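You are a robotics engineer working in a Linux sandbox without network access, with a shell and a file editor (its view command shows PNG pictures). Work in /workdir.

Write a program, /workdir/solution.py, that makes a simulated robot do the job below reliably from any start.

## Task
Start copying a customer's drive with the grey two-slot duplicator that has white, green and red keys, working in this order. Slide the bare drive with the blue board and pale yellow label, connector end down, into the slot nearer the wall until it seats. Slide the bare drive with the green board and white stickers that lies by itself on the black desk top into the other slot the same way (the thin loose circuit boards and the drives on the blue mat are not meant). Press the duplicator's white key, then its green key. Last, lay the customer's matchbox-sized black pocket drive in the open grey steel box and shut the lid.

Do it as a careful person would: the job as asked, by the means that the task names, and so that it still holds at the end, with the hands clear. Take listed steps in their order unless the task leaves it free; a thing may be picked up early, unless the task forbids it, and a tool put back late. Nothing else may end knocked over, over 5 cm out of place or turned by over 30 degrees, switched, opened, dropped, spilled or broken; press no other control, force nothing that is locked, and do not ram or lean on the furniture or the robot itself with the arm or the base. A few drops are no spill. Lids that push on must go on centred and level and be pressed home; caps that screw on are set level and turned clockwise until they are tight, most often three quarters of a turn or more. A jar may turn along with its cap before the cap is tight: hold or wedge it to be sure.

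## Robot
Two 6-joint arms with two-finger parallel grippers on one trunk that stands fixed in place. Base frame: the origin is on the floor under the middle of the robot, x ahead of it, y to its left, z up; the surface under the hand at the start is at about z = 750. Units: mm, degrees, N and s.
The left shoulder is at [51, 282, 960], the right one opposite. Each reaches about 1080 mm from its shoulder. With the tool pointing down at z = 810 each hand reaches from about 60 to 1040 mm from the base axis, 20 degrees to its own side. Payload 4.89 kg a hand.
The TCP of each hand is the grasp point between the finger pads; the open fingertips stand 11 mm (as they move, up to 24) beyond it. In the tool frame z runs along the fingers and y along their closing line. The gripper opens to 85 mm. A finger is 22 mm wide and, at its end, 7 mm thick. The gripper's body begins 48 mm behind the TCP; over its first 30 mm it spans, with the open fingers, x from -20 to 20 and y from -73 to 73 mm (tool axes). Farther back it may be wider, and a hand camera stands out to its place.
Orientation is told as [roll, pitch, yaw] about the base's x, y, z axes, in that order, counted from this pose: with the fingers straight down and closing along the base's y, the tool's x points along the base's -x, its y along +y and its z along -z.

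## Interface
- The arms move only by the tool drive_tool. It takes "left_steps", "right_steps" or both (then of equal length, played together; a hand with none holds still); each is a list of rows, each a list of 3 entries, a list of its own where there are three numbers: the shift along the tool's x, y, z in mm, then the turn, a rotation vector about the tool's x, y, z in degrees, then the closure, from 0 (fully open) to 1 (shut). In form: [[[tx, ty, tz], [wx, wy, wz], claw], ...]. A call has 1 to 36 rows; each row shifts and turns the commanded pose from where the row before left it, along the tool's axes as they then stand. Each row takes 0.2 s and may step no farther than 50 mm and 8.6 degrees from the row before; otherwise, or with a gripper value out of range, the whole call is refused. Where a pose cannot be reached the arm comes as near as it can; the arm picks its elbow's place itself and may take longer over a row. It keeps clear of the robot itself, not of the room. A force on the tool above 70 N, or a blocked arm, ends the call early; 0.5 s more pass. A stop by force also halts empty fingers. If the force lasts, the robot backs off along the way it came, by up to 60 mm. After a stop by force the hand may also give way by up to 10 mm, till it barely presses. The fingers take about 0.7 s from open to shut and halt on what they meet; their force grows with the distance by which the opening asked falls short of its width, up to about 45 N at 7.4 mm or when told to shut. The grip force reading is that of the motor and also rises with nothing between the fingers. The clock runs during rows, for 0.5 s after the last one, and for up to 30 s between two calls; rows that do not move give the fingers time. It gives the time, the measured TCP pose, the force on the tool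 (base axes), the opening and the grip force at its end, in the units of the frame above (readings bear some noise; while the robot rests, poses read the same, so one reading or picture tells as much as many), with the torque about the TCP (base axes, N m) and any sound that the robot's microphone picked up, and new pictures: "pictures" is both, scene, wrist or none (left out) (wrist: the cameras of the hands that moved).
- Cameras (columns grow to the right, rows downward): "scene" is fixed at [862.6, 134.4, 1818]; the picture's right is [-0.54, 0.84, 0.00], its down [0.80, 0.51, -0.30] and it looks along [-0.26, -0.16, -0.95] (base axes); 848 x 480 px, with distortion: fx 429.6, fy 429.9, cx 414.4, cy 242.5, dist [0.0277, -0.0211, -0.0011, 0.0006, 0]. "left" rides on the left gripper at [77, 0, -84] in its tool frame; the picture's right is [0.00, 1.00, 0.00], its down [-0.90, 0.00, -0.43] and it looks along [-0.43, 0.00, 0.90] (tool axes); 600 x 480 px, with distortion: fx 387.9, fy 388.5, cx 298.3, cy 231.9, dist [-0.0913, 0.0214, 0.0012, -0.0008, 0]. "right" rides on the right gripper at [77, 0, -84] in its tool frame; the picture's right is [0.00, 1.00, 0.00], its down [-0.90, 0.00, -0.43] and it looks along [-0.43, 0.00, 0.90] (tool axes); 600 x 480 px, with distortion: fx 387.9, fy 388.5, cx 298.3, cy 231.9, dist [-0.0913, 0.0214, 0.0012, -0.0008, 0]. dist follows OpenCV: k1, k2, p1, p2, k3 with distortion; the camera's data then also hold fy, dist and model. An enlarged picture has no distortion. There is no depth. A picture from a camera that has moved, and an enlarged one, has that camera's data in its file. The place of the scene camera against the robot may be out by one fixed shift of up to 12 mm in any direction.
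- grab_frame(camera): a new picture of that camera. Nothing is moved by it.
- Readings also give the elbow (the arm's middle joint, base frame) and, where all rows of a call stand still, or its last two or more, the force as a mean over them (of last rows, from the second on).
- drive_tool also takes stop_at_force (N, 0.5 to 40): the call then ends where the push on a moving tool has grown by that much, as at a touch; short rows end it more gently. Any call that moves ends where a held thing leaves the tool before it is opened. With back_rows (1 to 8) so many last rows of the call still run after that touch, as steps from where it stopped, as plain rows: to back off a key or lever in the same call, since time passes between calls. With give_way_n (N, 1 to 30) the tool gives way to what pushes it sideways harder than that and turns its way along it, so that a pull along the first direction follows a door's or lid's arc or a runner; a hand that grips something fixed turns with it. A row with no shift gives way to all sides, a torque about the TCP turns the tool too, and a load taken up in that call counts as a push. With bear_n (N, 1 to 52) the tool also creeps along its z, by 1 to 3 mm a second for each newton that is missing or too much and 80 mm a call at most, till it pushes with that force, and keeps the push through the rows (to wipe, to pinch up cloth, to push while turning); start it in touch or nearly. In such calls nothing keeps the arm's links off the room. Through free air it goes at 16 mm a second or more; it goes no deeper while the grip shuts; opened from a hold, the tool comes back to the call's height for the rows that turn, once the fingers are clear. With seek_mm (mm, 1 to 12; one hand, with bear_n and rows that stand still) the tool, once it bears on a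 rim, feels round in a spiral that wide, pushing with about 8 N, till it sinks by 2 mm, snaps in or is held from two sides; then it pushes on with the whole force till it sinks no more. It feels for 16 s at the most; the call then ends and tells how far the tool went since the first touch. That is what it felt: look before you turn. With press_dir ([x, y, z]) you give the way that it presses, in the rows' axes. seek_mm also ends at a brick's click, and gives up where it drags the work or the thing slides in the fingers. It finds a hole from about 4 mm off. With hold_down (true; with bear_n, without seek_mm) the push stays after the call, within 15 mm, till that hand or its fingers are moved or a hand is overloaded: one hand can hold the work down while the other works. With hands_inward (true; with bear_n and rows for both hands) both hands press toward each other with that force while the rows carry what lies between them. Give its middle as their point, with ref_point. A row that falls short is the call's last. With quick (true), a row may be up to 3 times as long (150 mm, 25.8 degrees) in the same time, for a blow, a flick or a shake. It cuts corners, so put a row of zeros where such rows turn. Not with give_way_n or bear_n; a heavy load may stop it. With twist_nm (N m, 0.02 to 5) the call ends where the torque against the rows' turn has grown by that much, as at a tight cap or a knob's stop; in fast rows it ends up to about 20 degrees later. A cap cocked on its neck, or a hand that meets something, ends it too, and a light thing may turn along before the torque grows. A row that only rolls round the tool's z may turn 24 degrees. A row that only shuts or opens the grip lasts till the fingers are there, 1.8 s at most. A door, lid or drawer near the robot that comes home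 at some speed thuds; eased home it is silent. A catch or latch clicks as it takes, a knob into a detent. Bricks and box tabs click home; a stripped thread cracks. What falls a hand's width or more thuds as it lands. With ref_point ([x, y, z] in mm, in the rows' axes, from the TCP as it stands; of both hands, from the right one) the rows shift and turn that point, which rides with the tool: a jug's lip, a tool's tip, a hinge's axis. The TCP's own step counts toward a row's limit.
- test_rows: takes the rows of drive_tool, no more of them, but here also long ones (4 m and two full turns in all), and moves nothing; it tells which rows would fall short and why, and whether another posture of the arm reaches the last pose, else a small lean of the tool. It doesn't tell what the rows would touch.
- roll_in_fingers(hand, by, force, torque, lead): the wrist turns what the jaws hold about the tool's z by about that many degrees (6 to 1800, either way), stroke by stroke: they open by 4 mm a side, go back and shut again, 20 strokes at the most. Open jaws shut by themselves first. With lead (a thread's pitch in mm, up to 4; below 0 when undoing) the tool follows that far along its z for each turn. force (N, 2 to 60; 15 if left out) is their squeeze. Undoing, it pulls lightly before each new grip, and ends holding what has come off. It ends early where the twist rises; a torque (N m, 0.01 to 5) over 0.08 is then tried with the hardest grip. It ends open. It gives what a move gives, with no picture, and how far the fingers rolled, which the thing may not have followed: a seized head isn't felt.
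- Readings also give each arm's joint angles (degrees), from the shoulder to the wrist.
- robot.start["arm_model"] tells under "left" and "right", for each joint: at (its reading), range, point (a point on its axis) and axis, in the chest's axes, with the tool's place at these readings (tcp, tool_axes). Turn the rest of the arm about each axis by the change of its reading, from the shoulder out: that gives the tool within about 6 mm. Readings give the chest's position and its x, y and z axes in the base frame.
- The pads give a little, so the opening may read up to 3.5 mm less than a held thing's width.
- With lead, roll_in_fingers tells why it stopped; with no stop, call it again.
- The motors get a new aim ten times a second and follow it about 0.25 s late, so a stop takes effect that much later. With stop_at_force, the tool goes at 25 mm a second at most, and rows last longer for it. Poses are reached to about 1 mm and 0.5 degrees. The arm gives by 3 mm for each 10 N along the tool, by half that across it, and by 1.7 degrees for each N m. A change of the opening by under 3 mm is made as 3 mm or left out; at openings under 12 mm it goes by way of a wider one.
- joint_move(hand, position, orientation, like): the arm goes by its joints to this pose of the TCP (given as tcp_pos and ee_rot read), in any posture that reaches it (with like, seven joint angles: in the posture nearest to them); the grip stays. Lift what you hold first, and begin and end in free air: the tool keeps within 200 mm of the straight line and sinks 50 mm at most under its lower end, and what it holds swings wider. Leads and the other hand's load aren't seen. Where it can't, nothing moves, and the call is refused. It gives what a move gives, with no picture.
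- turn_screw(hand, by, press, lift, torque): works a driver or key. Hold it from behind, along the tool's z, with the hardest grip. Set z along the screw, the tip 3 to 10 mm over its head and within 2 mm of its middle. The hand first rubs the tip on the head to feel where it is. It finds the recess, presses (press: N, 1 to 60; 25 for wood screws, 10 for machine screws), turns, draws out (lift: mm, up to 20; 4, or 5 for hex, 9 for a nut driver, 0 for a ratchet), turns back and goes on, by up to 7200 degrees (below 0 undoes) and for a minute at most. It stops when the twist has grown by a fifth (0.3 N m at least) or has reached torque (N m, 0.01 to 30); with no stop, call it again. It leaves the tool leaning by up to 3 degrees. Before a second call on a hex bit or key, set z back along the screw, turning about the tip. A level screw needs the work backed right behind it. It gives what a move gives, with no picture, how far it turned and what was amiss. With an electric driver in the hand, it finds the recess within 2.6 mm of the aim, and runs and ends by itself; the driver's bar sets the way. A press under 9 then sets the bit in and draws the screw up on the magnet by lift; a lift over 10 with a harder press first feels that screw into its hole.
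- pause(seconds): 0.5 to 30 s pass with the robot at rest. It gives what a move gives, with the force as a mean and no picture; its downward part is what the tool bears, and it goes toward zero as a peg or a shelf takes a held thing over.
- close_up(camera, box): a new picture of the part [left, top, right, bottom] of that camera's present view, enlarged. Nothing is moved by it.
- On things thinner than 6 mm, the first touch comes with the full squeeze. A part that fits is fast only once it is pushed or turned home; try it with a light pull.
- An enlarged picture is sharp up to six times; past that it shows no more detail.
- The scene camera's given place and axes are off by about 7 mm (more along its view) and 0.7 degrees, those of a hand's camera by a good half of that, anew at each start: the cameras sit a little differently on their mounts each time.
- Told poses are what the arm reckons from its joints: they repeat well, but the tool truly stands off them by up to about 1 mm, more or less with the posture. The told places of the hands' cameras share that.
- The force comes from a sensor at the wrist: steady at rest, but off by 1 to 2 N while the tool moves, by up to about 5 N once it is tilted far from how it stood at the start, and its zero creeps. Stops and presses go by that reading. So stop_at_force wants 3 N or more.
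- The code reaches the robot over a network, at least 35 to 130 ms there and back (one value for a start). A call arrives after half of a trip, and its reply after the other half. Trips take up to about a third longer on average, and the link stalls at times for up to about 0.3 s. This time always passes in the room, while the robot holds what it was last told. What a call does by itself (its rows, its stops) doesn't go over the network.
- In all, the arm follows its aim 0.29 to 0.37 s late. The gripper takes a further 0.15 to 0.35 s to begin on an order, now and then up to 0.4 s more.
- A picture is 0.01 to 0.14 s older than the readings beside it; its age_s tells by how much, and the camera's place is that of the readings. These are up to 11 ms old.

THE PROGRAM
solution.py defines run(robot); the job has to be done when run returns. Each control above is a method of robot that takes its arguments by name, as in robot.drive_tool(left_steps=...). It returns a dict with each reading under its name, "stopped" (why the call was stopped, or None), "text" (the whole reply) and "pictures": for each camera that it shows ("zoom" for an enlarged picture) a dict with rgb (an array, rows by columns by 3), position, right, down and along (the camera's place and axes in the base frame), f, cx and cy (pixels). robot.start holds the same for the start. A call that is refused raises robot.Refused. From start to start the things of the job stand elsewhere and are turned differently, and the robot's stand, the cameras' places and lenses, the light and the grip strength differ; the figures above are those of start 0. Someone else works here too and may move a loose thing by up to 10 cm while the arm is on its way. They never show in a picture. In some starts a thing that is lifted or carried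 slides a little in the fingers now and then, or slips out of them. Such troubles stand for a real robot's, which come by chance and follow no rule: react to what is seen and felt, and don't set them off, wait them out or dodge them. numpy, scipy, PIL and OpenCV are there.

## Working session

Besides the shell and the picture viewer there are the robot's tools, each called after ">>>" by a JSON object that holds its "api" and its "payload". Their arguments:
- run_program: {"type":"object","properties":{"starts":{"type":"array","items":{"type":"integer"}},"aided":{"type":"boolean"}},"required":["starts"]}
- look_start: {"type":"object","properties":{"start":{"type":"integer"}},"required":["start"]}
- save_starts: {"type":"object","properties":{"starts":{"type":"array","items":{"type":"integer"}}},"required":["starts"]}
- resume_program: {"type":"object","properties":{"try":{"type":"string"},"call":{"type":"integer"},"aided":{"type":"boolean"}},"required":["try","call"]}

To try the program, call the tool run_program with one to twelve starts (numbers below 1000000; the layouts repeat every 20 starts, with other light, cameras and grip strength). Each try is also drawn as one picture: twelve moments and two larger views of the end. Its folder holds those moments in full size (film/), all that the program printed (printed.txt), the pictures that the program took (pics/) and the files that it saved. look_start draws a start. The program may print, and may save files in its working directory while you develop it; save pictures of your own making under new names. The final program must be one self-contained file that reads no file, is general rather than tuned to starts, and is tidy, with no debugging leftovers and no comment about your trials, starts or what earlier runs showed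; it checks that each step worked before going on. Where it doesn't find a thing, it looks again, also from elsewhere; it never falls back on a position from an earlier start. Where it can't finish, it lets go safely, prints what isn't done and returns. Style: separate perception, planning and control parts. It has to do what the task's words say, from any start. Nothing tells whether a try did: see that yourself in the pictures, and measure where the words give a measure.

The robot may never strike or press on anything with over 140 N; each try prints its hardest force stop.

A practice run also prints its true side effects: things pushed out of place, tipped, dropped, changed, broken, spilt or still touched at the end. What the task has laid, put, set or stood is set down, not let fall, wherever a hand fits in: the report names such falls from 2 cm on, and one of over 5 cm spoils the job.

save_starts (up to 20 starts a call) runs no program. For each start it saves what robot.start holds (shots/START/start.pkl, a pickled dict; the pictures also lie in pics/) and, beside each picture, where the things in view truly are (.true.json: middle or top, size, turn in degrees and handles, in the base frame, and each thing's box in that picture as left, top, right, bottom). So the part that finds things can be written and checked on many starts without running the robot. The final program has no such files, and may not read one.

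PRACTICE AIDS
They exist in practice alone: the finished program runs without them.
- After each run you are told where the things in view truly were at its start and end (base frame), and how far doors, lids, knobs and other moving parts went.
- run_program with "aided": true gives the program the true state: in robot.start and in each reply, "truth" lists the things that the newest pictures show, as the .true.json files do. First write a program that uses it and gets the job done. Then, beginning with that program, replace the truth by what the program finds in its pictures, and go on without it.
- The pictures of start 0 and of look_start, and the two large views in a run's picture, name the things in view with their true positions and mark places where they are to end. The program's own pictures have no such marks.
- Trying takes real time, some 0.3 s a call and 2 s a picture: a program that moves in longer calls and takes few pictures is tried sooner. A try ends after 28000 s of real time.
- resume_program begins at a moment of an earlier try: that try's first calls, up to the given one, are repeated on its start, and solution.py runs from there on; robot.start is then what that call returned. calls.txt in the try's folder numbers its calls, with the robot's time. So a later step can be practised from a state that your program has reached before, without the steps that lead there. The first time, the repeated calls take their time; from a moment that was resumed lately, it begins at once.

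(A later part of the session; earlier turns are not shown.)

>>> {"api": "run_program", "payload": {"starts": [200,201,202,203,204,205,206,207], "aided": true}}

```text
start 200: the program ran to its end; ended at 1511 s after 300 calls; force stops 0; side effects: none; picture: runs/026_start200/film.png
truly, at the start (base frame, mm): old customer drive middle [850.0, 50.0, 755.0], turned 90.0 degrees; duplicator's source bay top [1048.0, 50.0, 772.0], turned -90.0 degrees; new blank drive middle [690.0, 90.0, 755.0], turned 90.0 degrees; duplicator's target bay top [1014.0, 50.0, 772.0], turned -90.0 degrees; duplicator power key middle [985.0, 94.0, 809.0], slid to -0.0 (shut 0.0, open 2.0); duplicator clone key middle [985.0, 50.0, 809.0], slid to -0.0 (shut 0.0, open 2.0); small pocket drive middle [854.0, -140.0, 755.0], turned -90.0 degrees; steel drive box top [420.0, -107.0, 753.0], turned 176.0 degrees; steel box lid middle [414.0, -195.0, 854.0], turned to 110.0 degrees (shut 0.0, open 110.0); box lock screw middle [408.0, -208.0, 898.0], turned to -0.0 degrees (shut 0.0, open 90.0); folded blue wiping cloth middle [590.0, -135.0, 753.0], its own corners [[503.0, -71.0, 751.0], [503.0, -78.0, 753.0], [507.0, -76.0, 754.0], [511.0, -73.0, 756.0]], 27% lying open; kitchen scale tare button middle [533.0, -399.0, 769.0], slid to -0.0 (shut 0.0, open 2.0); steel drive box middle [420.0, -100.0, 767.0], turned 176.0 degrees; kitchen scale middle [625.0, -355.0, 759.0], turned -97.0 degrees; monitor power button middle [807.0, 411.0, 971.0], slid to -0.0 (shut 0.0, open 1.0); black adapter plug middle [545.0, 244.0, 754.0], turned -160.0 degrees
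truly, at the end (base frame, mm): old customer drive middle [1055.0, 65.0, 822.0], turned -102.0 degrees; duplicator's source bay top [1057.0, 63.0, 772.0], turned -102.0 degrees; new blank drive middle [1025.0, 71.0, 822.0], turned -102.0 degrees; duplicator's target bay top [1023.0, 71.0, 772.0], turned -102.0 degrees; duplicator power key middle [1004.0, 120.0, 809.0], slid to -0.0 (shut 0.0, open 2.0); duplicator clone key middle [995.0, 77.0, 809.0], slid to -0.0 (shut 0.0, open 2.0); small pocket drive middle [854.0, -140.0, 755.0], turned -90.0 degrees; steel drive box top [420.0, -107.0, 753.0], turned 176.0 degrees; steel box lid middle [414.0, -195.0, 854.0], turned to 110.0 degrees (shut 0.0, open 110.0); duplicator erase key middle [986.0, 34.0, 809.0], slid to -0.0 (shut 0.0, open 2.0); drive duplicator middle [1029.0, 69.0, 779.0], turned -102.0 degrees; stray screw middle [960.0, -55.0, 752.0], turned -15.0 degrees; loose blue drive board middle [935.0, 182.0, 751.0], turned -114.0 degrees; loose green drive board middle [1025.0, -95.0, 751.0], turned -22.0 degrees; amber tape roll middle [825.0, 190.0, 759.0], turned -90.0 degrees; spray bottle middle [1040.0, 258.0, 885.0], turned -10.0 degrees
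truly, parts that move: duplicator power key slides from 0 (shut) to 2 (open) mm: -0 at the start, -0 to -0 on the way, -0 at the end; duplicator clone key slides from 0 (shut) to 2 (open) mm: -0 at the start, -0 to -0 on the way, -0 at the end; steel box lid turns from 0 (shut) to 110 (open) degrees: 110 at the start, 110 to 110 on the way, 110 at the end; box lock screw turns from 0 (shut) to 90 (open) degrees: -0 at the start, -0 to -0 on the way, -0 at the end; kitchen scale tare button slides from 0 (shut) to 2 (open) mm: -0 at the start, -0 to -0 on the way, -0 at the end; monitor power button slides from 0 (shut) to 1 (open) mm: -0 at the start, -0 to -0 on the way, -0 at the end; mouse menu button slides from 0 (shut) to 1 (open) mm: -0 at the start, -0 to -0 on the way, -0 at the end; mouse main button slides from 0 (shut) to 1 (open) mm: -0 at the start, -0 to -0 on the way, -0 at the end
monkey green drive enter_slot 0.62
Setback while trying to green: the green drive slipped in the fingers
Setback while trying to green: the green drive was not found
Setback while trying to green: the green drive was not found
Setback while trying to green: the green drive was not found
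Setback while trying to green: the green drive was not found
left ['green'] None

start 201: the program ran to its end; ended at 482 s after 180 calls; force stops 0; side effects: none; picture: runs/026_start201/film.png
truly, at the start (base frame, mm): old customer drive middle [850.0, 50.0, 755.0], turned 90.0 degrees; duplicator's source bay top [1048.0, 50.0, 772.0], turned -90.0 degrees; new blank drive middle [690.0, 90.0, 755.0], turned 90.0 degrees; duplicator's target bay top [1014.0, 50.0, 772.0], turned -90.0 degrees; duplicator power key middle [985.0, 94.0, 809.0], slid to -0.0 (shut 0.0, open 2.0); duplicator clone key middle [985.0, 50.0, 809.0], slid to -0.0 (shut 0.0, open 2.0); small pocket drive middle [854.0, -140.0, 755.0], turned -90.0 degrees; steel drive box top [386.0, -103.0, 753.0], turned -50.0 degrees; steel box lid middle [453.0, -45.0, 854.0], turned to 110.0 degrees (shut 0.0, open 110.0); box lock screw middle [466.0, -40.0, 898.0], turned to -0.0 degrees (shut 0.0, open 90.0); kitchen scale middle [625.0, -355.0, 759.0], turned -97.0 degrees; kitchen scale tare button middle [533.0, -399.0, 769.0], slid to -0.0 (shut 0.0, open 2.0); folded blue wiping cloth middle [590.0, -135.0, 753.0], its own corners [[503.0, -71.0, 751.0], [503.0, -78.0, 753.0], [507.0, -76.0, 754.0], [511.0, -73.0, 756.0]], 27% lying open; black adapter plug middle [545.0, 244.0, 754.0], turned -160.0 degrees; black rubber bumper middle [620.0, 180.0, 753.0], turned -60.0 degrees; white screw pot middle [750.0, -235.0, 770.0], turned -90.0 degrees
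truly, at the end (base frame, mm): old customer drive middle [1048.0, 50.0, 822.0], turned -90.0 degrees; duplicator's source bay top [1048.0, 50.0, 772.0], turned -90.0 degrees; new blank drive middle [1014.0, 50.0, 822.0], turned -89.0 degrees; duplicator's target bay top [1014.0, 50.0, 772.0], turned -90.0 degrees; duplicator power key middle [985.0, 94.0, 809.0], slid to -0.0 (shut 0.0, open 2.0); duplicator clone key middle [985.0, 50.0, 809.0], slid to -0.0 (shut 0.0, open 2.0); small pocket drive middle [854.0, -140.0, 755.0], turned -90.0 degrees; steel drive box top [386.0, -103.0, 753.0], turned -50.0 degrees; steel box lid middle [453.0, -45.0, 854.0], turned to 110.0 degrees (shut 0.0, open 110.0); duplicator erase key middle [985.0, 6.0, 809.0], slid to -0.0 (shut 0.0, open 2.0); drive duplicator middle [1020.0, 50.0, 779.0], turned -90.0 degrees; stray screw middle [960.0, -55.0, 752.0], turned -15.0 degrees; loose blue drive board middle [935.0, 182.0, 751.0], turned -114.0 degrees; amber tape roll middle [825.0, 190.0, 759.0], turned -90.0 degrees; loose green drive board middle [1025.0, -95.0, 751.0], turned -22.0 degrees; spray bottle middle [1040.0, 258.0, 885.0], turned -10.0 degrees
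truly, parts that move: duplicator power key slides from 0 (shut) to 2 (open) mm: -0 at the start, -0 to -0 on the way, -0 at the end; duplicator clone key slides from 0 (shut) to 2 (open) mm: -0 at the start, -0 to -0 on the way, -0 at the end; steel box lid turns from 0 (shut) to 110 (open) degrees: 110 at the start, 110 to 110 on the way, 110 at the end; box lock screw turns from 0 (shut) to 90 (open) degrees: -0 at the start, -0 to -0 on the way, -0 at the end; kitchen scale tare button slides from 0 (shut) to 2 (open) mm: -0 at the start, -0 to -0 on the way, -0 at the end; mouse menu button slides from 0 (shut) to 1 (open) mm: -0 at the start, -0 to -0 on the way, -0 at the end; mouse main button slides from 0 (shut) to 1 (open) mm: -0 at the start, -0 to -0 on the way, -0 at the end; keyboard right arrow key slides from 0 (shut) to 3 (open) mm: -0 at the start, -0 to -0 on the way, -0 at the end
monkey green drive fetch_drive 0.84
Setback while trying to green: the green drive is no longer where it was
Setback while trying to green: the green drive slipped in the fingers
left [] STANDBY

start 202: the program ran to its end; ended at 401 s after 264 calls; force stops 0; side effects: none; picture: runs/026_start202/film.png
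truly, at the start (base frame, mm): old customer drive middle [850.0, 50.0, 755.0], turned 90.0 degrees; duplicator's source bay top [1048.0, 50.0, 772.0], turned -90.0 degrees; new blank drive middle [690.0, 90.0, 755.0], turned 90.0 degrees; duplicator's target bay top [1014.0, 50.0, 772.0], turned -90.0 degrees; duplicator power key middle [985.0, 94.0, 809.0], slid to -0.0 (shut 0.0, open 2.0); duplicator clone key middle [985.0, 50.0, 809.0], slid to -0.0 (shut 0.0, open 2.0); small pocket drive middle [854.0, -140.0, 755.0], turned -90.0 degrees; steel drive box top [387.0, -123.0, 753.0], turned -19.0 degrees; steel box lid middle [416.0, -40.0, 854.0], turned to 110.0 degrees (shut 0.0, open 110.0); box lock screw middle [425.0, -29.0, 898.0], turned to -0.0 degrees (shut 0.0, open 90.0); kitchen scale tare button middle [533.0, -399.0, 769.0], slid to -0.0 (shut 0.0, open 2.0); kitchen scale middle [625.0, -355.0, 759.0], turned -97.0 degrees; steel drive box middle [385.0, -130.0, 767.0], turned -19.0 degrees; folded blue wiping cloth middle [590.0, -135.0, 753.0], its own corners [[503.0, -71.0, 751.0], [503.0, -78.0, 753.0], [507.0, -76.0, 754.0], [511.0, -73.0, 756.0]], 27% lying open; monitor power button middle [807.0, 411.0, 971.0], slid to -0.0 (shut 0.0, open 1.0); black adapter plug middle [545.0, 244.0, 754.0], turned -160.0 degrees
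truly, at the end (base frame, mm): old customer drive middle [1047.0, 50.0, 822.0], turned -90.0 degrees; duplicator's source bay top [1048.0, 50.0, 772.0], turned -90.0 degrees; new blank drive middle [1013.0, 51.0, 822.0], turned -90.0 degrees; duplicator power key middle [985.0, 94.0, 809.0], slid to -0.0 (shut 0.0, open 2.0); duplicator clone key middle [985.0, 50.0, 809.0], slid to -0.0 (shut 0.0, open 2.0); small pocket drive middle [854.0, -140.0, 755.0], turned -90.0 degrees; steel drive box top [387.0, -123.0, 753.0], turned -19.0 degrees; steel box lid middle [416.0, -40.0, 854.0], turned to 110.0 degrees (shut 0.0, open 110.0); duplicator erase key middle [985.0, 6.0, 809.0], slid to -0.0 (shut 0.0, open 2.0); drive duplicator middle [1020.0, 50.0, 779.0], turned -90.0 degrees; stray screw middle [960.0, -55.0, 752.0], turned -15.0 degrees; loose blue drive board middle [935.0, 182.0, 751.0], turned -114.0 degrees; loose green drive board middle [1025.0, -95.0, 751.0], turned -22.0 degrees; amber tape roll middle [825.0, 190.0, 759.0], turned -90.0 degrees; spray bottle trigger middle [1004.0, 264.0, 975.0], turned to -0.0 degrees (shut 0.0, open 20.0); spray bottle middle [1040.0, 258.0, 885.0], turned -10.0 degrees
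truly, parts that move: duplicator power key slides from 0 (shut) to 2 (open) mm: -0 at the start, -0 to -0 on the way, -0 at the end; duplicator clone key slides from 0 (shut) to 2 (open) mm: -0 at the start, -0 to -0 on the way, -0 at the end; steel box lid turns from 0 (shut) to 110 (open) degrees: 110 at the start, 110 to 110 on the way, 110 at the end; box lock screw turns from 0 (shut) to 90 (open) degrees: -0 at the start, -0 to -0 on the way, -0 at the end; kitchen scale tare button slides from 0 (shut) to 2 (open) mm: -0 at the start, -0 to -0 on the way, -0 at the end; monitor power button slides from 0 (shut) to 1 (open) mm: -0 at the start, -0 to -0 on the way, -0 at the end; mouse menu button slides from 0 (shut) to 1 (open) mm: -0 at the start, -0 to -0 on the way, -0 at the end; mouse main button slides from 0 (shut) to 1 (open) mm: -0 at the start, -0 to -0 on the way, -0 at the end
monkey green drive fetch_drive 0.28
Setback while trying to green: the green drive slipped in the fingers
Setback while trying to green: the left hand has no way to its goal
left [] STANDBY

start 203: the program ran to its end; ended at 470 s after 354 calls; force stops 0; side effects: none; picture: runs/026_start203/film.png
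truly, at the start (base frame, mm): old customer drive middle [850.0, 50.0, 755.0], turned 90.0 degrees; duplicator's source bay top [1048.0, 50.0, 772.0], turned -90.0 degrees; new blank drive middle [690.0, 90.0, 755.0], turned 90.0 degrees; duplicator's target bay top [1014.0, 50.0, 772.0], turned -90.0 degrees; duplicator power key middle [985.0, 94.0, 809.0], slid to -0.0 (shut 0.0, open 2.0); duplicator clone key middle [985.0, 50.0, 809.0], slid to -0.0 (shut 0.0, open 2.0); small pocket drive middle [854.0, -140.0, 755.0], turned -90.0 degrees; steel drive box top [355.0, -33.0, 753.0], turned -78.0 degrees; steel box lid middle [441.0, -14.0, 854.0], turned to 110.0 degrees (shut 0.0, open 110.0); black adapter plug middle [545.0, 244.0, 754.0], turned -160.0 degrees; black rubber bumper middle [620.0, 180.0, 753.0], turned -60.0 degrees; black rubber bumper middle [632.0, 158.0, 753.0], turned 10.0 degrees; free grey cable end middle [677.0, 245.0, 753.0], turned 172.0 degrees; mouse menu button middle [625.0, 422.0, 787.0], slid to -0.0 (shut 0.0, open 1.0); kitchen scale middle [625.0, -355.0, 759.0], turned -97.0 degrees; mouse wheel middle [627.0, 434.0, 783.0], turned to 0.0 degrees (shut 0.0, open 360.0)
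truly, at the end (base frame, mm): old customer drive middle [1049.0, 50.0, 822.0], turned -90.0 degrees; duplicator's source bay top [1049.0, 50.0, 772.0], turned -90.0 degrees; new blank drive middle [1014.0, 51.0, 822.0], turned -90.0 degrees; duplicator's target bay top [1015.0, 50.0, 772.0], turned -90.0 degrees; duplicator power key middle [986.0, 94.0, 809.0], slid to -0.0 (shut 0.0, open 2.0); duplicator clone key middle [986.0, 50.0, 809.0], slid to -0.0 (shut 0.0, open 2.0); small pocket drive middle [854.0, -140.0, 755.0], turned -90.0 degrees; steel drive box top [355.0, -33.0, 753.0], turned -78.0 degrees; steel box lid middle [441.0, -14.0, 854.0], turned to 110.0 degrees (shut 0.0, open 110.0); duplicator erase key middle [986.0, 6.0, 809.0], slid to -0.0 (shut 0.0, open 2.0); drive duplicator middle [1021.0, 50.0, 779.0], turned -90.0 degrees; stray screw middle [960.0, -55.0, 752.0], turned -15.0 degrees; loose blue drive board middle [935.0, 182.0, 751.0], turned -114.0 degrees; loose green drive board middle [1025.0, -95.0, 751.0], turned -22.0 degrees; amber tape roll middle [825.0, 190.0, 759.0], turned -90.0 degrees; spray bottle middle [1040.0, 258.0, 885.0], turned -10.0 degrees
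truly, parts that move: duplicator power key slides from 0 (shut) to 2 (open) mm: -0 at the start, -0 to -0 on the way, -0 at the end; duplicator clone key slides from 0 (shut) to 2 (open) mm: -0 at the start, -0 to -0 on the way, -0 at the end; steel box lid turns from 0 (shut) to 110 (open) degrees: 110 at the start, 110 to 110 on the way, 110 at the end; mouse menu button slides from 0 (shut) to 1 (open) mm: -0 at the start, -0 to -0 on the way, -0 at the end; mouse wheel turns from 0 (shut) to 360 (open) degrees: 0 at the start, 0 to 0 on the way, 0 at the end; mouse main button slides from 0 (shut) to 1 (open) mm: -0 at the start, -0 to -0 on the way, -0 at the end; kitchen scale tare button slides from 0 (shut) to 2 (open) mm: -0 at the start, -0 to -0 on the way, -0 at the end; keyboard right arrow key slides from 0 (shut) to 3 (open) mm: -0 at the start, -0 to -0 on the way, -0 at the end
monkey green drive fetch_drive 0.57
Setback while trying to blue: the blue drive slipped in the fingers
Setback while trying to blue: the left hand has no way to its goal
Setback while trying to green: the green drive slipped in the fingers
left [] STANDBY

start 204: the program ran to its end; ended at 1245 s after 209 calls; force stops 0; side effects: none; picture: runs/026_start204/film.png
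truly, at the start (base frame, mm): old customer drive middle [850.0, 50.0, 755.0], turned 90.0 degrees; duplicator's source bay top [1048.0, 50.0, 772.0], turned -90.0 degrees; new blank drive middle [690.0, 90.0, 755.0], turned 90.0 degrees; duplicator's target bay top [1014.0, 50.0, 772.0], turned -90.0 degrees; duplicator power key middle [985.0, 94.0, 809.0], slid to -0.0 (shut 0.0, open 2.0); duplicator clone key middle [985.0, 50.0, 809.0], slid to -0.0 (shut 0.0, open 2.0); small pocket drive middle [854.0, -140.0, 755.0], turned -90.0 degrees; steel drive box top [365.0, -128.0, 753.0], turned -113.0 degrees; steel box lid middle [447.0, -162.0, 854.0], turned to 110.0 degrees (shut 0.0, open 110.0); box lock screw middle [457.0, -171.0, 898.0], turned to -0.0 degrees (shut 0.0, open 90.0); marker pen middle [525.0, 90.0, 759.0], turned -84.0 degrees; black rubber bumper middle [620.0, 180.0, 753.0], turned -60.0 degrees; black adapter plug middle [545.0, 244.0, 754.0], turned -160.0 degrees; black rubber bumper middle [632.0, 158.0, 753.0], turned 10.0 degrees; kitchen scale middle [625.0, -355.0, 759.0], turned -97.0 degrees; kitchen scale tare button middle [533.0, -399.0, 769.0], slid to -0.0 (shut 0.0, open 2.0)
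truly, at the end (base frame, mm): old customer drive middle [1003.0, 50.0, 822.0], turned -88.0 degrees; duplicator's source bay top [1002.0, 49.0, 772.0], turned -88.0 degrees; new blank drive middle [690.0, 90.0, 755.0], turned 90.0 degrees; duplicator's target bay top [968.0, 48.0, 772.0], turned -88.0 degrees; duplicator power key middle [938.0, 91.0, 809.0], slid to -0.0 (shut 0.0, open 2.0); duplicator clone key middle [939.0, 47.0, 809.0], slid to -0.0 (shut 0.0, open 2.0); small pocket drive middle [854.0, -140.0, 755.0], turned -90.0 degrees; steel drive box top [365.0, -128.0, 753.0], turned -113.0 degrees; steel box lid middle [447.0, -162.0, 854.0], turned to 110.0 degrees (shut 0.0, open 110.0); duplicator erase key middle [940.0, 3.0, 809.0], slid to -0.0 (shut 0.0, open 2.0); drive duplicator middle [974.0, 48.0, 779.0], turned -88.0 degrees; stray screw middle [960.0, -55.0, 752.0], turned -15.0 degrees; loose blue drive board middle [935.0, 182.0, 751.0], turned -114.0 degrees; amber tape roll middle [825.0, 190.0, 759.0], turned -90.0 degrees; job card middle [745.0, -50.0, 750.0], turned -6.0 degrees; loose green drive board middle [1025.0, -95.0, 751.0], turned -22.0 degrees
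truly, parts that move: duplicator power key slides from 0 (shut) to 2 (open) mm: -0 at the start, -0 to -0 on the way, -0 at the end; duplicator clone key slides from 0 (shut) to 2 (open) mm: -0 at the start, -0 to -0 on the way, -0 at the end; steel box lid turns from 0 (shut) to 110 (open) degrees: 110 at the start, 110 to 110 on the way, 110 at the end; box lock screw turns from 0 (shut) to 90 (open) degrees: -0 at the start, -0 to -0 on the way, -0 at the end; kitchen scale tare button slides from 0 (shut) to 2 (open) mm: -0 at the start, -0 to -0 on the way, -0 at the end; mouse main button slides from 0 (shut) to 1 (open) mm: -0 at the start, -0 to -0 on the way, -0 at the end; mouse menu button slides from 0 (shut) to 1 (open) mm: -0 at the start, -0 to -0 on the way, -0 at the end; keyboard right arrow key slides from 0 (shut) to 3 (open) mm: -0 at the start, -0 to -0 on the way, -0 at the end
monkey blue drive enter_slot 0.37
Setback while trying to blue: the blue drive slipped in the fingers
Setback while trying to blue: the blue drive was not found
Setback while trying to blue: the blue drive was not found
Setback while trying to blue: the blue drive was not found
Setback while trying to blue: the duplicator is no longer where it was
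left ['blue'] STANDBY

start 205: the program ran to its end; ended at 459 s after 226 calls; force stops 0; side effects: none; picture: runs/026_start205/film.png
truly, at the start (base frame, mm): old customer drive middle [850.0, 50.0, 755.0], turned 90.0 degrees; duplicator's source bay top [1048.0, 50.0, 772.0], turned -90.0 degrees; new blank drive middle [690.0, 90.0, 755.0], turned 90.0 degrees; duplicator's target bay top [1014.0, 50.0, 772.0], turned -90.0 degrees; duplicator power key middle [985.0, 94.0, 809.0], slid to -0.0 (shut 0.0, open 2.0); duplicator clone key middle [985.0, 50.0, 809.0], slid to -0.0 (shut 0.0, open 2.0); small pocket drive middle [854.0, -140.0, 755.0], turned -90.0 degrees; steel drive box top [427.0, -138.0, 753.0], turned -79.0 degrees; steel box lid middle [513.0, -120.0, 854.0], turned to 110.0 degrees (shut 0.0, open 110.0); box lock screw middle [527.0, -122.0, 898.0], turned to -0.0 degrees (shut 0.0, open 90.0); kitchen scale tare button middle [533.0, -399.0, 769.0], slid to -0.0 (shut 0.0, open 2.0); kitchen scale middle [625.0, -355.0, 759.0], turned -97.0 degrees; folded blue wiping cloth middle [590.0, -135.0, 753.0], its own corners [[503.0, -71.0, 751.0], [503.0, -78.0, 753.0], [507.0, -76.0, 754.0], [511.0, -73.0, 756.0]], 27% lying open; steel drive box middle [420.0, -139.0, 767.0], turned -79.0 degrees; marker pen middle [525.0, 90.0, 759.0], turned -84.0 degrees; black adapter plug middle [545.0, 244.0, 754.0], turned -160.0 degrees
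truly, at the end (base frame, mm): old customer drive middle [1004.0, 49.0, 815.0], turned -90.0 degrees; duplicator's source bay top [1048.0, 50.0, 772.0], turned -90.0 degrees; new blank drive middle [690.0, 90.0, 755.0], turned 90.0 degrees; duplicator's target bay top [1014.0, 50.0, 772.0], turned -90.0 degrees; duplicator power key middle [985.0, 94.0, 809.0], slid to -0.0 (shut 0.0, open 2.0); small pocket drive middle [854.0, -140.0, 755.0], turned -90.0 degrees; steel drive box top [427.0, -138.0, 753.0], turned -79.0 degrees; steel box lid middle [513.0, -120.0, 854.0], turned to 110.0 degrees (shut 0.0, open 110.0); marker pen middle [525.0, 90.0, 759.0], turned -84.0 degrees; box lock screw middle [527.0, -122.0, 898.0], turned to -0.0 degrees (shut 0.0, open 90.0); black adapter plug middle [545.0, 244.0, 754.0], turned -160.0 degrees; steel drive box middle [420.0, -139.0, 767.0], turned -79.0 degrees; black rubber bumper middle [620.0, 180.0, 753.0], turned -60.0 degrees; black rubber bumper middle [632.0, 158.0, 753.0], turned 10.0 degrees; kitchen scale tare button middle [533.0, -399.0, 769.0], slid to -0.0 (shut 0.0, open 2.0); folded blue wiping cloth middle [590.0, -135.0, 753.0], its own corners [[503.0, -71.0, 751.0], [503.0, -78.0, 753.0], [507.0, -76.0, 754.0], [511.0, -73.0, 756.0]], 27% lying open
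truly, parts that move: duplicator power key slides from 0 (shut) to 2 (open) mm: -0 at the start, -0 to -0 on the way, -0 at the end; duplicator clone key slides from 0 (shut) to 2 (open) mm: -0 at the start, -0 to -0 on the way, -0 at the end; steel box lid turns from 0 (shut) to 110 (open) degrees: 110 at the start, 110 to 110 on the way, 110 at the end; box lock screw turns from 0 (shut) to 90 (open) degrees: -0 at the start, -0 to -0 on the way, -0 at the end; kitchen scale tare button slides from 0 (shut) to 2 (open) mm: -0 at the start, -0 to -0 on the way, -0 at the end; mouse menu button slides from 0 (shut) to 1 (open) mm: -0 at the start, -0 to -0 on the way, -0 at the end; mouse main button slides from 0 (shut) to 1 (open) mm: -0 at the start, -0 to -0 on the way, -0 at the end; keyboard right arrow key slides from 0 (shut) to 3 (open) mm: -0 at the start, -0 to -0 on the way, -0 at the end
monkey blue drive enter_slot 0.33
Setback while trying to blue: the blue drive slipped in the fingers
Setback while trying to blue: the left hand has no way to its goal
Setback while trying to blue: the duplicator was not found
Setback while trying to blue: the duplicator was not found
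Setback while trying to blue: the duplicator was not found
ution.py", line 1656, in run
    try: _run(_Robot(robot))
         ~~~~^^^^^^^^^^^^^^^
  File "solution.py", line 1670, in _run
    print("left", [s[0] for s in steps], read_display(job.scout.inspect_duplicator(job.left), job.desk[DUPLICATOR]))
                                                      ~~~~~~~~~~~~~~~~~~~~~~~~~~~~^^^^^^^^^^
  File "solution.py", line 1261, in inspect_duplicator
    self.find(hand, DUPLICATOR)
    ~~~~~~~~~^^^^^^^^^^^^^^^^^^
  File "solution.py", line 1236, in find
    raise Setback(f"the {shape.name} was not found")
<run_path>.Setback: the duplicator was not found

start 206: the program ran to its end; ended at 1554 s after 224 calls; force stops 0; side effects: none; picture: runs/026_start206/film.png
truly, at the start (base frame, mm): old customer drive middle [850.0, 50.0, 755.0], turned 90.0 degrees; duplicator's source bay top [1048.0, 50.0, 772.0], turned -90.0 degrees; new blank drive middle [690.0, 90.0, 755.0], turned 90.0 degrees; duplicator's target bay top [1014.0, 50.0, 772.0], turned -90.0 degrees; duplicator power key middle [985.0, 94.0, 809.0], slid to -0.0 (shut 0.0, open 2.0); duplicator clone key middle [985.0, 50.0, 809.0], slid to -0.0 (shut 0.0, open 2.0); small pocket drive middle [854.0, -140.0, 755.0], turned -90.0 degrees; steel drive box top [396.0, -124.0, 753.0], turned -36.0 degrees; steel box lid middle [449.0, -53.0, 854.0], turned to 110.0 degrees (shut 0.0, open 110.0); box lock screw middle [460.0, -46.0, 898.0], turned to -0.0 degrees (shut 0.0, open 90.0); black adapter plug middle [545.0, 244.0, 754.0], turned -160.0 degrees; black rubber bumper middle [620.0, 180.0, 753.0], turned -60.0 degrees; marker pen middle [525.0, 90.0, 759.0], turned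 -84.0 degrees; mouse menu button middle [625.0, 422.0, 787.0], slid to -0.0 (shut 0.0, open 1.0); black rubber bumper middle [632.0, 158.0, 753.0], turned 10.0 degrees; free grey cable end middle [677.0, 245.0, 753.0], turned 172.0 degrees
truly, at the end (base frame, mm): old customer drive middle [999.0, 51.0, 822.0], turned -90.0 degrees; duplicator's source bay top [998.0, 49.0, 772.0], turned -90.0 degrees; new blank drive middle [690.0, 90.0, 755.0], turned 90.0 degrees; duplicator's target bay top [964.0, 49.0, 772.0], turned -90.0 degrees; duplicator power key middle [934.0, 93.0, 809.0], slid to -0.0 (shut 0.0, open 2.0); duplicator clone key middle [935.0, 49.0, 809.0], slid to -0.0 (shut 0.0, open 2.0); small pocket drive middle [854.0, -140.0, 755.0], turned -90.0 degrees; steel drive box top [396.0, -124.0, 753.0], turned -36.0 degrees; steel box lid middle [449.0, -53.0, 854.0], turned to 110.0 degrees (shut 0.0, open 110.0); duplicator erase key middle [935.0, 5.0, 809.0], slid to -0.0 (shut 0.0, open 2.0); drive duplicator middle [970.0, 49.0, 779.0], turned -90.0 degrees; stray screw middle [960.0, -55.0, 752.0], turned -15.0 degrees; loose blue drive board middle [935.0, 182.0, 751.0], turned -114.0 degrees; loose green drive board middle [1025.0, -95.0, 751.0], turned -22.0 degrees; amber tape roll middle [825.0, 190.0, 759.0], turned -90.0 degrees; spray bottle middle [1040.0, 258.0, 885.0], turned -10.0 degrees
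truly, parts that move: duplicator power key slides from 0 (shut) to 2 (open) mm: -0 at the start, -0 to -0 on the way, -0 at the end; duplicator clone key slides from 0 (shut) to 2 (open) mm: -0 at the start, -0 to -0 on the way, -0 at the end; steel box lid turns from 0 (shut) to 110 (open) degrees: 110 at the start, 110 to 110 on the way, 110 at the end; box lock screw turns from 0 (shut) to 90 (open) degrees: -0 at the start, -0 to -0 on the way, -0 at the end; mouse menu button slides from 0 (shut) to 1 (open) mm: -0 at the start, -0 to -0 on the way, -0 at the end; kitchen scale tare button slides from 0 (shut) to 2 (open) mm: -0 at the start, -0 to -0 on the way, -0 at the end; mouse main button slides from 0 (shut) to 1 (open) mm: -0 at the start, -0 to -0 on the way, -0 at the end; keyboard right arrow key slides from 0 (shut) to 3 (open) mm: -0 at the start, -0 to -0 on the way, -0 at the end
monkey blue drive enter_slot 0.98
Setback while trying to blue: the blue drive slipped in the fingers
Setback while trying to blue: the blue drive was not found
Setback while trying to blue: the blue drive was not found
Setback while trying to blue: the blue drive was not found
Setback while trying to blue: the blue drive was not found
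left ['blue'] None

start 207: the program ran to its end; ended at 358 s after 191 calls; force stops 0; side effects: none; picture: runs/026_start207/film.png
truly, at the start (base frame, mm): old customer drive middle [850.0, 50.0, 755.0], turned 90.0 degrees; duplicator's source bay top [1009.0, 50.0, 772.0], turned -93.0 degrees; new blank drive middle [690.0, 90.0, 755.0], turned 90.0 degrees; duplicator's target bay top [975.0, 52.0, 772.0], turned -93.0 degrees; duplicator power key middle [948.0, 98.0, 809.0], slid to -0.0 (shut 0.0, open 2.0); duplicator clone key middle [946.0, 54.0, 809.0], slid to -0.0 (shut 0.0, open 2.0); small pocket drive middle [854.0, -140.0, 755.0], turned -90.0 degrees; steel drive box top [356.0, -58.0, 753.0], turned -155.0 degrees; steel box lid middle [394.0, -138.0, 854.0], turned to 110.0 degrees (shut 0.0, open 110.0); monitor power button middle [807.0, 411.0, 971.0], slid to -0.0 (shut 0.0, open 1.0); mouse menu button middle [625.0, 422.0, 787.0], slid to -0.0 (shut 0.0, open 1.0); mouse main button middle [624.0, 446.0, 787.0], slid to -0.0 (shut 0.0, open 1.0); mouse wheel middle [627.0, 434.0, 783.0], turned to 0.0 degrees (shut 0.0, open 360.0); box lock screw middle [395.0, -152.0, 898.0], turned to -0.0 degrees (shut 0.0, open 90.0); black wireless mouse middle [599.0, 432.0, 772.0], turned -86.0 degrees; mint earbud case lid middle [773.0, 432.0, 778.0], turned to -0.0 degrees (shut 0.0, open 125.0)
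truly, at the end (base frame, mm): old customer drive middle [1008.0, 50.0, 822.0], turned -93.0 degrees; new blank drive middle [974.0, 53.0, 822.0], turned -92.0 degrees; duplicator power key middle [948.0, 98.0, 809.0], slid to -0.0 (shut 0.0, open 2.0); duplicator clone key middle [946.0, 54.0, 809.0], slid to -0.0 (shut 0.0, open 2.0); small pocket drive middle [854.0, -140.0, 755.0], turned -90.0 degrees; steel drive box top [356.0, -58.0, 753.0], turned -155.0 degrees; steel box lid middle [394.0, -138.0, 854.0], turned to 110.0 degrees (shut 0.0, open 110.0); duplicator erase key middle [944.0, 10.0, 809.0], slid to -0.0 (shut 0.0, open 2.0); drive duplicator middle [981.0, 52.0, 779.0], turned -93.0 degrees; stray screw middle [960.0, -55.0, 752.0], turned -15.0 degrees; loose blue drive board middle [935.0, 182.0, 751.0], turned -114.0 degrees; amber tape roll middle [825.0, 190.0, 759.0], turned -90.0 degrees; job card middle [745.0, -50.0, 750.0], turned -6.0 degrees; loose green drive board middle [1025.0, -95.0, 751.0], turned -22.0 degrees; spray bottle middle [1040.0, 258.0, 885.0], turned -10.0 degrees; far silver cable end middle [951.0, 266.0, 754.0], turned 178.0 degrees
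truly, parts that move: duplicator power key slides from 0 (shut) to 2 (open) mm: -0 at the start, -0 to -0 on the way, -0 at the end; duplicator clone key slides from 0 (shut) to 2 (open) mm: -0 at the start, -0 to -0 on the way, -0 at the end; steel box lid turns from 0 (shut) to 110 (open) degrees: 110 at the start, 110 to 110 on the way, 110 at the end; monitor power button slides from 0 (shut) to 1 (open) mm: -0 at the start, -0 to -0 on the way, -0 at the end; mouse menu button slides from 0 (shut) to 1 (open) mm: -0 at the start, -0 to -0 on the way, -0 at the end; mouse main button slides from 0 (shut) to 1 (open) mm: -0 at the start, -0 to -0 on the way, -0 at the end; mouse wheel turns from 0 (shut) to 360 (open) degrees: 0 at the start, 0 to 0 on the way, 0 at the end; box lock screw turns from 0 (shut) to 90 (open) degrees: -0 at the start, -0 to -0 on the way, -0 at the end
monkey green drive fetch_drive 0.22
Setback while trying to green: the green drive is no longer where it was
Setback while trying to green: the green drive slipped in the fingers
left [] STANDBY
```

```bash
cd /workdir; for s in 206 204 200; do echo "== $s"; grep -A22 "^DROP" runs/026_start$s/log.txt | grep -v " test " | cut -c1-220; done
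```

```text
== 206
DROP blue drive enter_slot 1 of 1
#56 t131 l move<enter_slot<load_drive n4 [1030.9   49.7  874.9] [  0.5 -55.5  -0.6] F [ 0.1 -3.4  1.7] gap 69.7 j6 9.3 
#57 t132 l note_slip<move<enter_slot n4 [1030.9   49.7  874.9] [  0.5 -55.5  -0.6] F [ 0.1 -3.3  1.6] gap 69.7 j6 9.3 
PRINT Setback while trying to blue: the blue drive slipped in the fingers
#58 t135 l move<put_back<free_hands n36 [874.3  49.  863.9] [  0.1 -35.    0. ] F [ 0.8 -2.8  1.7] gap 31.7 j6 15.6 STOP in row 12 (left hand): the held thing left the tool;
#59 t137 l note_slip<move<put_back n4 [874.3  49.  863.8] [  0.1 -35.    0. ] F [ 0.6 -2.7  0.9] gap 0.0 j6 15.6 
#61 t139 l move<set_out<rise n4 [874.5  48.8 999.8] [  0.1 -34.9   0. ] F [ 0.3 -3.3  0.4] gap 0.0 j6 15.6 
#63 t140 l move<set_out<inspect_duplicator n5 [936.1  50.3 906.7] [ -0.1 -28.2   0.1] F [ 0.4 -2.1  1.3] gap 0.0 j6 15.0 
    p16 duplicator NO like -0.01 sup 0.31 shown 0.85 err [52.9  1.4 -0.6  0.  -0.   0.9]
    p16 blue drive NO like 0.23 sup 0.28 shown 0.27 mid [1013.3   48.2  826.6] X [ -2.3  -0.1 -57.3] Z [-57.3   0.    2.3] true ([999.0, 51.0, 822.0], -90.0, 88)
    p16 blue drive NO like 0.00 sup 0.19 shown 0.11 mid [1048.3   51.2  822.2] X [ -0.1  -0.1 -57.3] Z [-57.3  -0.    0.1] true ([999.0, 51.0, 822.0], -90.0, 88)
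#66 t143 l move<set_out<rise n3 [936.6  50.1 999.9] [ -0.1 -28.2   0.1] F [ 0.5 -2.3  0.9] gap 0.0 j6 15.0 
#68 t145 l move<set_out<survey n5 [ 768.5   49.2 1000.8] [ 0.1 -5.9 -0.1] F [ 0.3 -1.3  1.1] gap 0.0 j6 18.4 
#71 t178 l move<set_out<survey n6 [762.5 -70.3 999.7] [ -0.2 -15.1  45.1] F [ 0.6 -1.   2. ] gap 0.0 j6 74.5 
#74 t212 l move<set_out<survey n12 [ 762.5  169.  1000.3] [  0.2 -15.2 -45.2] F [ 0.5 -1.4 -1. ] gap 0.0 j6 -38.0 
#77 t247 l move<set_out<park n12 [ 419.6  417.8 1122.2] [ 0.1 -0.1  0.3] F [ 0.3 -0.3  0.4] gap 0.0 j6 -21.2 
#82 t261 l move<set_out<survey n15 [716.1 -60.  997.9] [ 0.   0.7 -0.3] F [0.7 0.3 1. ] gap 0.0 j6 26.3 
#85 t294 l move<set_out<survey n5 [ 717.4  139.8 1000.5] [ 0.  -0.3  0.2] F [1.4 0.  1.2] gap 0.0 j6 12.5 
#88 t327 l move<set_out<survey n4 [834.6  50.1 999.2] [  0.2 -14.1  -0.3] F [ 0.1 -1.   0.5] gap 0.0 j6 17.1 
#91 t360 l move<set_out<survey n9 [ 518.6 -121.5 1000.5] [-0.2  0.1  0.1] F [1.  0.1 1. ] gap 0.0 j6 38.9 
#94 t391 l move<set_out<survey n7 [ 516.8  120.6 1000. ] [-0.1 -0.1  0.1] F [-0.1 -0.7  0.6] gap 0.0 j6 19.2 
#97 t424 l move<set_out<survey n7 [ 375.1 -120.2 1000.9] [ 0.1 11.9  0.2] F [0.1 1.4 1.1] gap 0.0 j6 43.6 
#100 t457 l move<set_out<survey n6 [374.8 100.3 999.9] [-0.1 11.8 -0.3] F [-0.5  0.7  0.5] gap 0.0 j6 24.5 
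== 204
DROP blue drive enter_slot 1 of 1
#57 t130 l move<enter_slot<load_drive n4 [1031.6   49.5  876.3] [ -0.2 -54.7  -0.4] F [ 0.1  0.4 -0.8] gap 69.6 j6 9.4 
#58 t131 l note_slip<move<enter_slot n4 [1031.6   49.5  876.3] [ -0.2 -54.7  -0.4] F [ 0.1  0.3 -0.7] gap 69.6 j6 9.4 
PRINT Setback while trying to blue: the blue drive slipped in the fingers
#59 t134 l move<put_back<free_hands n36 [866.9  48.9 855.7] [ -0.3 -25.9   0.1] F [ 0.   0.7 -0.1] gap 18.9 j6 16.4 STOP in row 14 (left hand): the held thing left the tool;
#60 t136 l note_slip<move<put_back n4 [866.8  48.9 855.3] [ -0.2 -25.9   0. ] F [-0.1  0.3 -0.5] gap 0.0 j6 16.4 
#62 t138 l move<set_out<rise n4 [ 866.8   49.2 1000.2] [ -0.2 -25.8   0. ] F [-0.2  0.  -0.9] gap 0.0 j6 16.4 
#64 t139 l move<set_out<inspect_duplicator n5 [935.5  50.4 907.9] [ -0.1 -27.9  -0.1] F [-0.1 -0.1  0. ] gap 0.0 j6 14.8 
    p16 duplicator NO like 0.01 sup 0.34 shown 0.90 err [40.2 -0.9  0.4  0.  -0.  -0.7]
    p16 blue drive OK like 0.84 sup 0.60 shown 0.29 mid [1012.7   49.3  816.3] X [ -1.4  -0.3 -57.3] Z [-57.3  -0.1   1.4] true ([1003.0, 48.0, 822.0], -88.0, 90)
    p16 blue drive NO like 0.00 sup 0.13 shown 0.17 mid [1049.6   47.9  823.4] X [ -0.4  -0.1 -57.3] Z [-57.3   0.2   0.4] true ([1003.0, 48.0, 822.0], -88.0, 90)
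#67 t142 l move<set_out<rise n3 [935.7  50.5 999.8] [ -0.2 -28.   -0.1] F [-0.1 -0.3 -1.2] gap 0.0 j6 14.8 
#69 t144 l move<set_out<survey n5 [ 761.4   48.4 1000.3] [ 0.  -5.6 -0.2] F [ 0.  -0.3  0.1] gap 0.0 j6 18.4 
#72 t177 l move<set_out<survey n6 [753.4 -70.9 999.4] [  0.1 -14.8  45.2] F [ 0.6 -0.1 -0.3] gap 0.0 j6 75.1 
#75 t211 l move<set_out<survey n12 [ 752.6  168.6 1001. ] [ -0.1 -15.  -45. ] F [ 0.2 -0.3 -0.6] gap 0.0 j6 -37.7 
#78 t244 l move<set_out<park n11 [ 419.3  419.  1118.9] [-0.1 -0.3  0. ] F [ 1.1 -0.1  0. ] gap 0.0 j6 -21.8 
#83 t260 l move<set_out<survey n15 [717.7 -58.3 997.7] [0.4 0.2 0. ] F [ 0.7 -0.2  0.1] gap 0.0 j6 26.6 
#86 t292 l move<set_out<survey n5 [ 717.9  140.6 1000.2] [-0.1  0.1  0. ] F [ 0.5  0.  -0.2] gap 0.0 j6 12.2 
#89 t324 l move<set_out<survey n4 [ 834.6   50.  1001.1] [ -0.2 -14.4   0.1] F [ 0.3 -0.3 -0.1] gap 0.0 j6 17.4 
#92 t356 l move<set_out<survey n9 [ 517.1 -119.   999. ] [ 0.1 -0.4 -0.3] F [0.7 0.3 0.3] gap 0.0 j6 38.6 
#95 t389 l move<set_out<survey n6 [ 517.7  120.4 1000.2] [0.  0.  0.1] F [ 0.3 -0.4  0.1] gap 0.0 j6 19.2 
#98 t422 l move<set_out<survey n7 [ 374.6 -119.8 1000.3] [ 0.  12.   0.2] F [1.1 0.5 0. ] gap 0.0 j6 43.7 
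#101 t455 l move<set_out<survey n6 [ 375.1  100.1 1000.5] [-0.1 12.1 -0.2] F [ 0.3  0.3 -0.1] gap 0.0 j6 24.4 
== 200
DROP green drive enter_slot 1 of 1
#113 t214 l move<enter_slot<load_drive n4 [994.4  43.9 882.4] [  0.4 -56.1   0.1] F [-3.2 -1.3  4.2] gap 0.0 j6 10.3 STOP in row 4 (left hand): the held thing left the tool; 
#114 t215 l note_slip<move<enter_slot n4 [994.5  44.3 882.4] [  0.3 -56.    0.1] F [-1.5 -0.8  2.2] gap 0.0 j6 10.3 
PRINT Setback while trying to green: the green drive slipped in the fingers
#116 t216 l move<set_out<rise n3 [996.1  45.3 969.9] [  0.5 -55.7   0.1] F [ 0.4  1.6 -1. ] gap 0.0 j6 10.4 STOP in row 3 (left hand): the held thing left the tool; 
#117 t217 l move<set_out<rise n1 [993.9  44.9 999.5] [  0.4 -55.8   0.2] F [ 0.   1.6 -1. ] gap 0.0 j6 10.4 
#119 t220 l move<set_out<inspect_duplicator n7 [936.   49.2 906.4] [ -0.2 -28.3   0.2] F [-0.4  1.3 -0.2] gap 0.0 j6 15.1 
    p26 duplicator NO like -0.06 sup 0.16 shown 0.83 err [ -2.  -21.   -5.3   0.    0.   10.8]
    p26 green drive NO like 0.07 sup 0.20 shown 0.35 mid [1014.1   49.3  855.5] X [  0.2   0.1 -57.3] Z [-57.3  -0.3  -0.2] true ([1025.0, 71.0, 822.0], -102.0, 87)
    p26 green drive NO like 0.00 sup 0.13 shown 0.14 mid [1047.6   47.   821.1] X [  0.1  -0.  -57.3] Z [-57.3  -0.3  -0.1] true ([1025.0, 71.0, 822.0], -102.0, 87)
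#122 t222 l move<set_out<rise n3 [ 935.8   49.  1000.1] [ -0.2 -28.2   0.2] F [-0.6  1.  -0.7] gap 0.0 j6 15.1 
#124 t224 l move<set_out<survey n3 [838.3  43.6 999.3] [  0.3 -15.    0. ] F [-0.5  0.5  0. ] gap 0.0 j6 17.7 
#135 t258 l move<set_out<survey n6 [ 814.5  235.1 1000. ] [  0.  -27.5 -45.1] F [ 0.6  0.6 -1.2] gap 0.0 j6 -44.1 
#138 t292 l move<set_out<park n12 [ 419.8  420.3 1119.4] [ 0.  -0.4  0.2] F [-0.3 -0.1 -0.1] gap 0.0 j6 -21.9 
#143 t307 l move<set_out<survey n15 [715.5 -61.2 997.4] [ 0.2  0.2 -0.4] F [-0.6  0.6  0. ] gap 0.0 j6 26.5 
```

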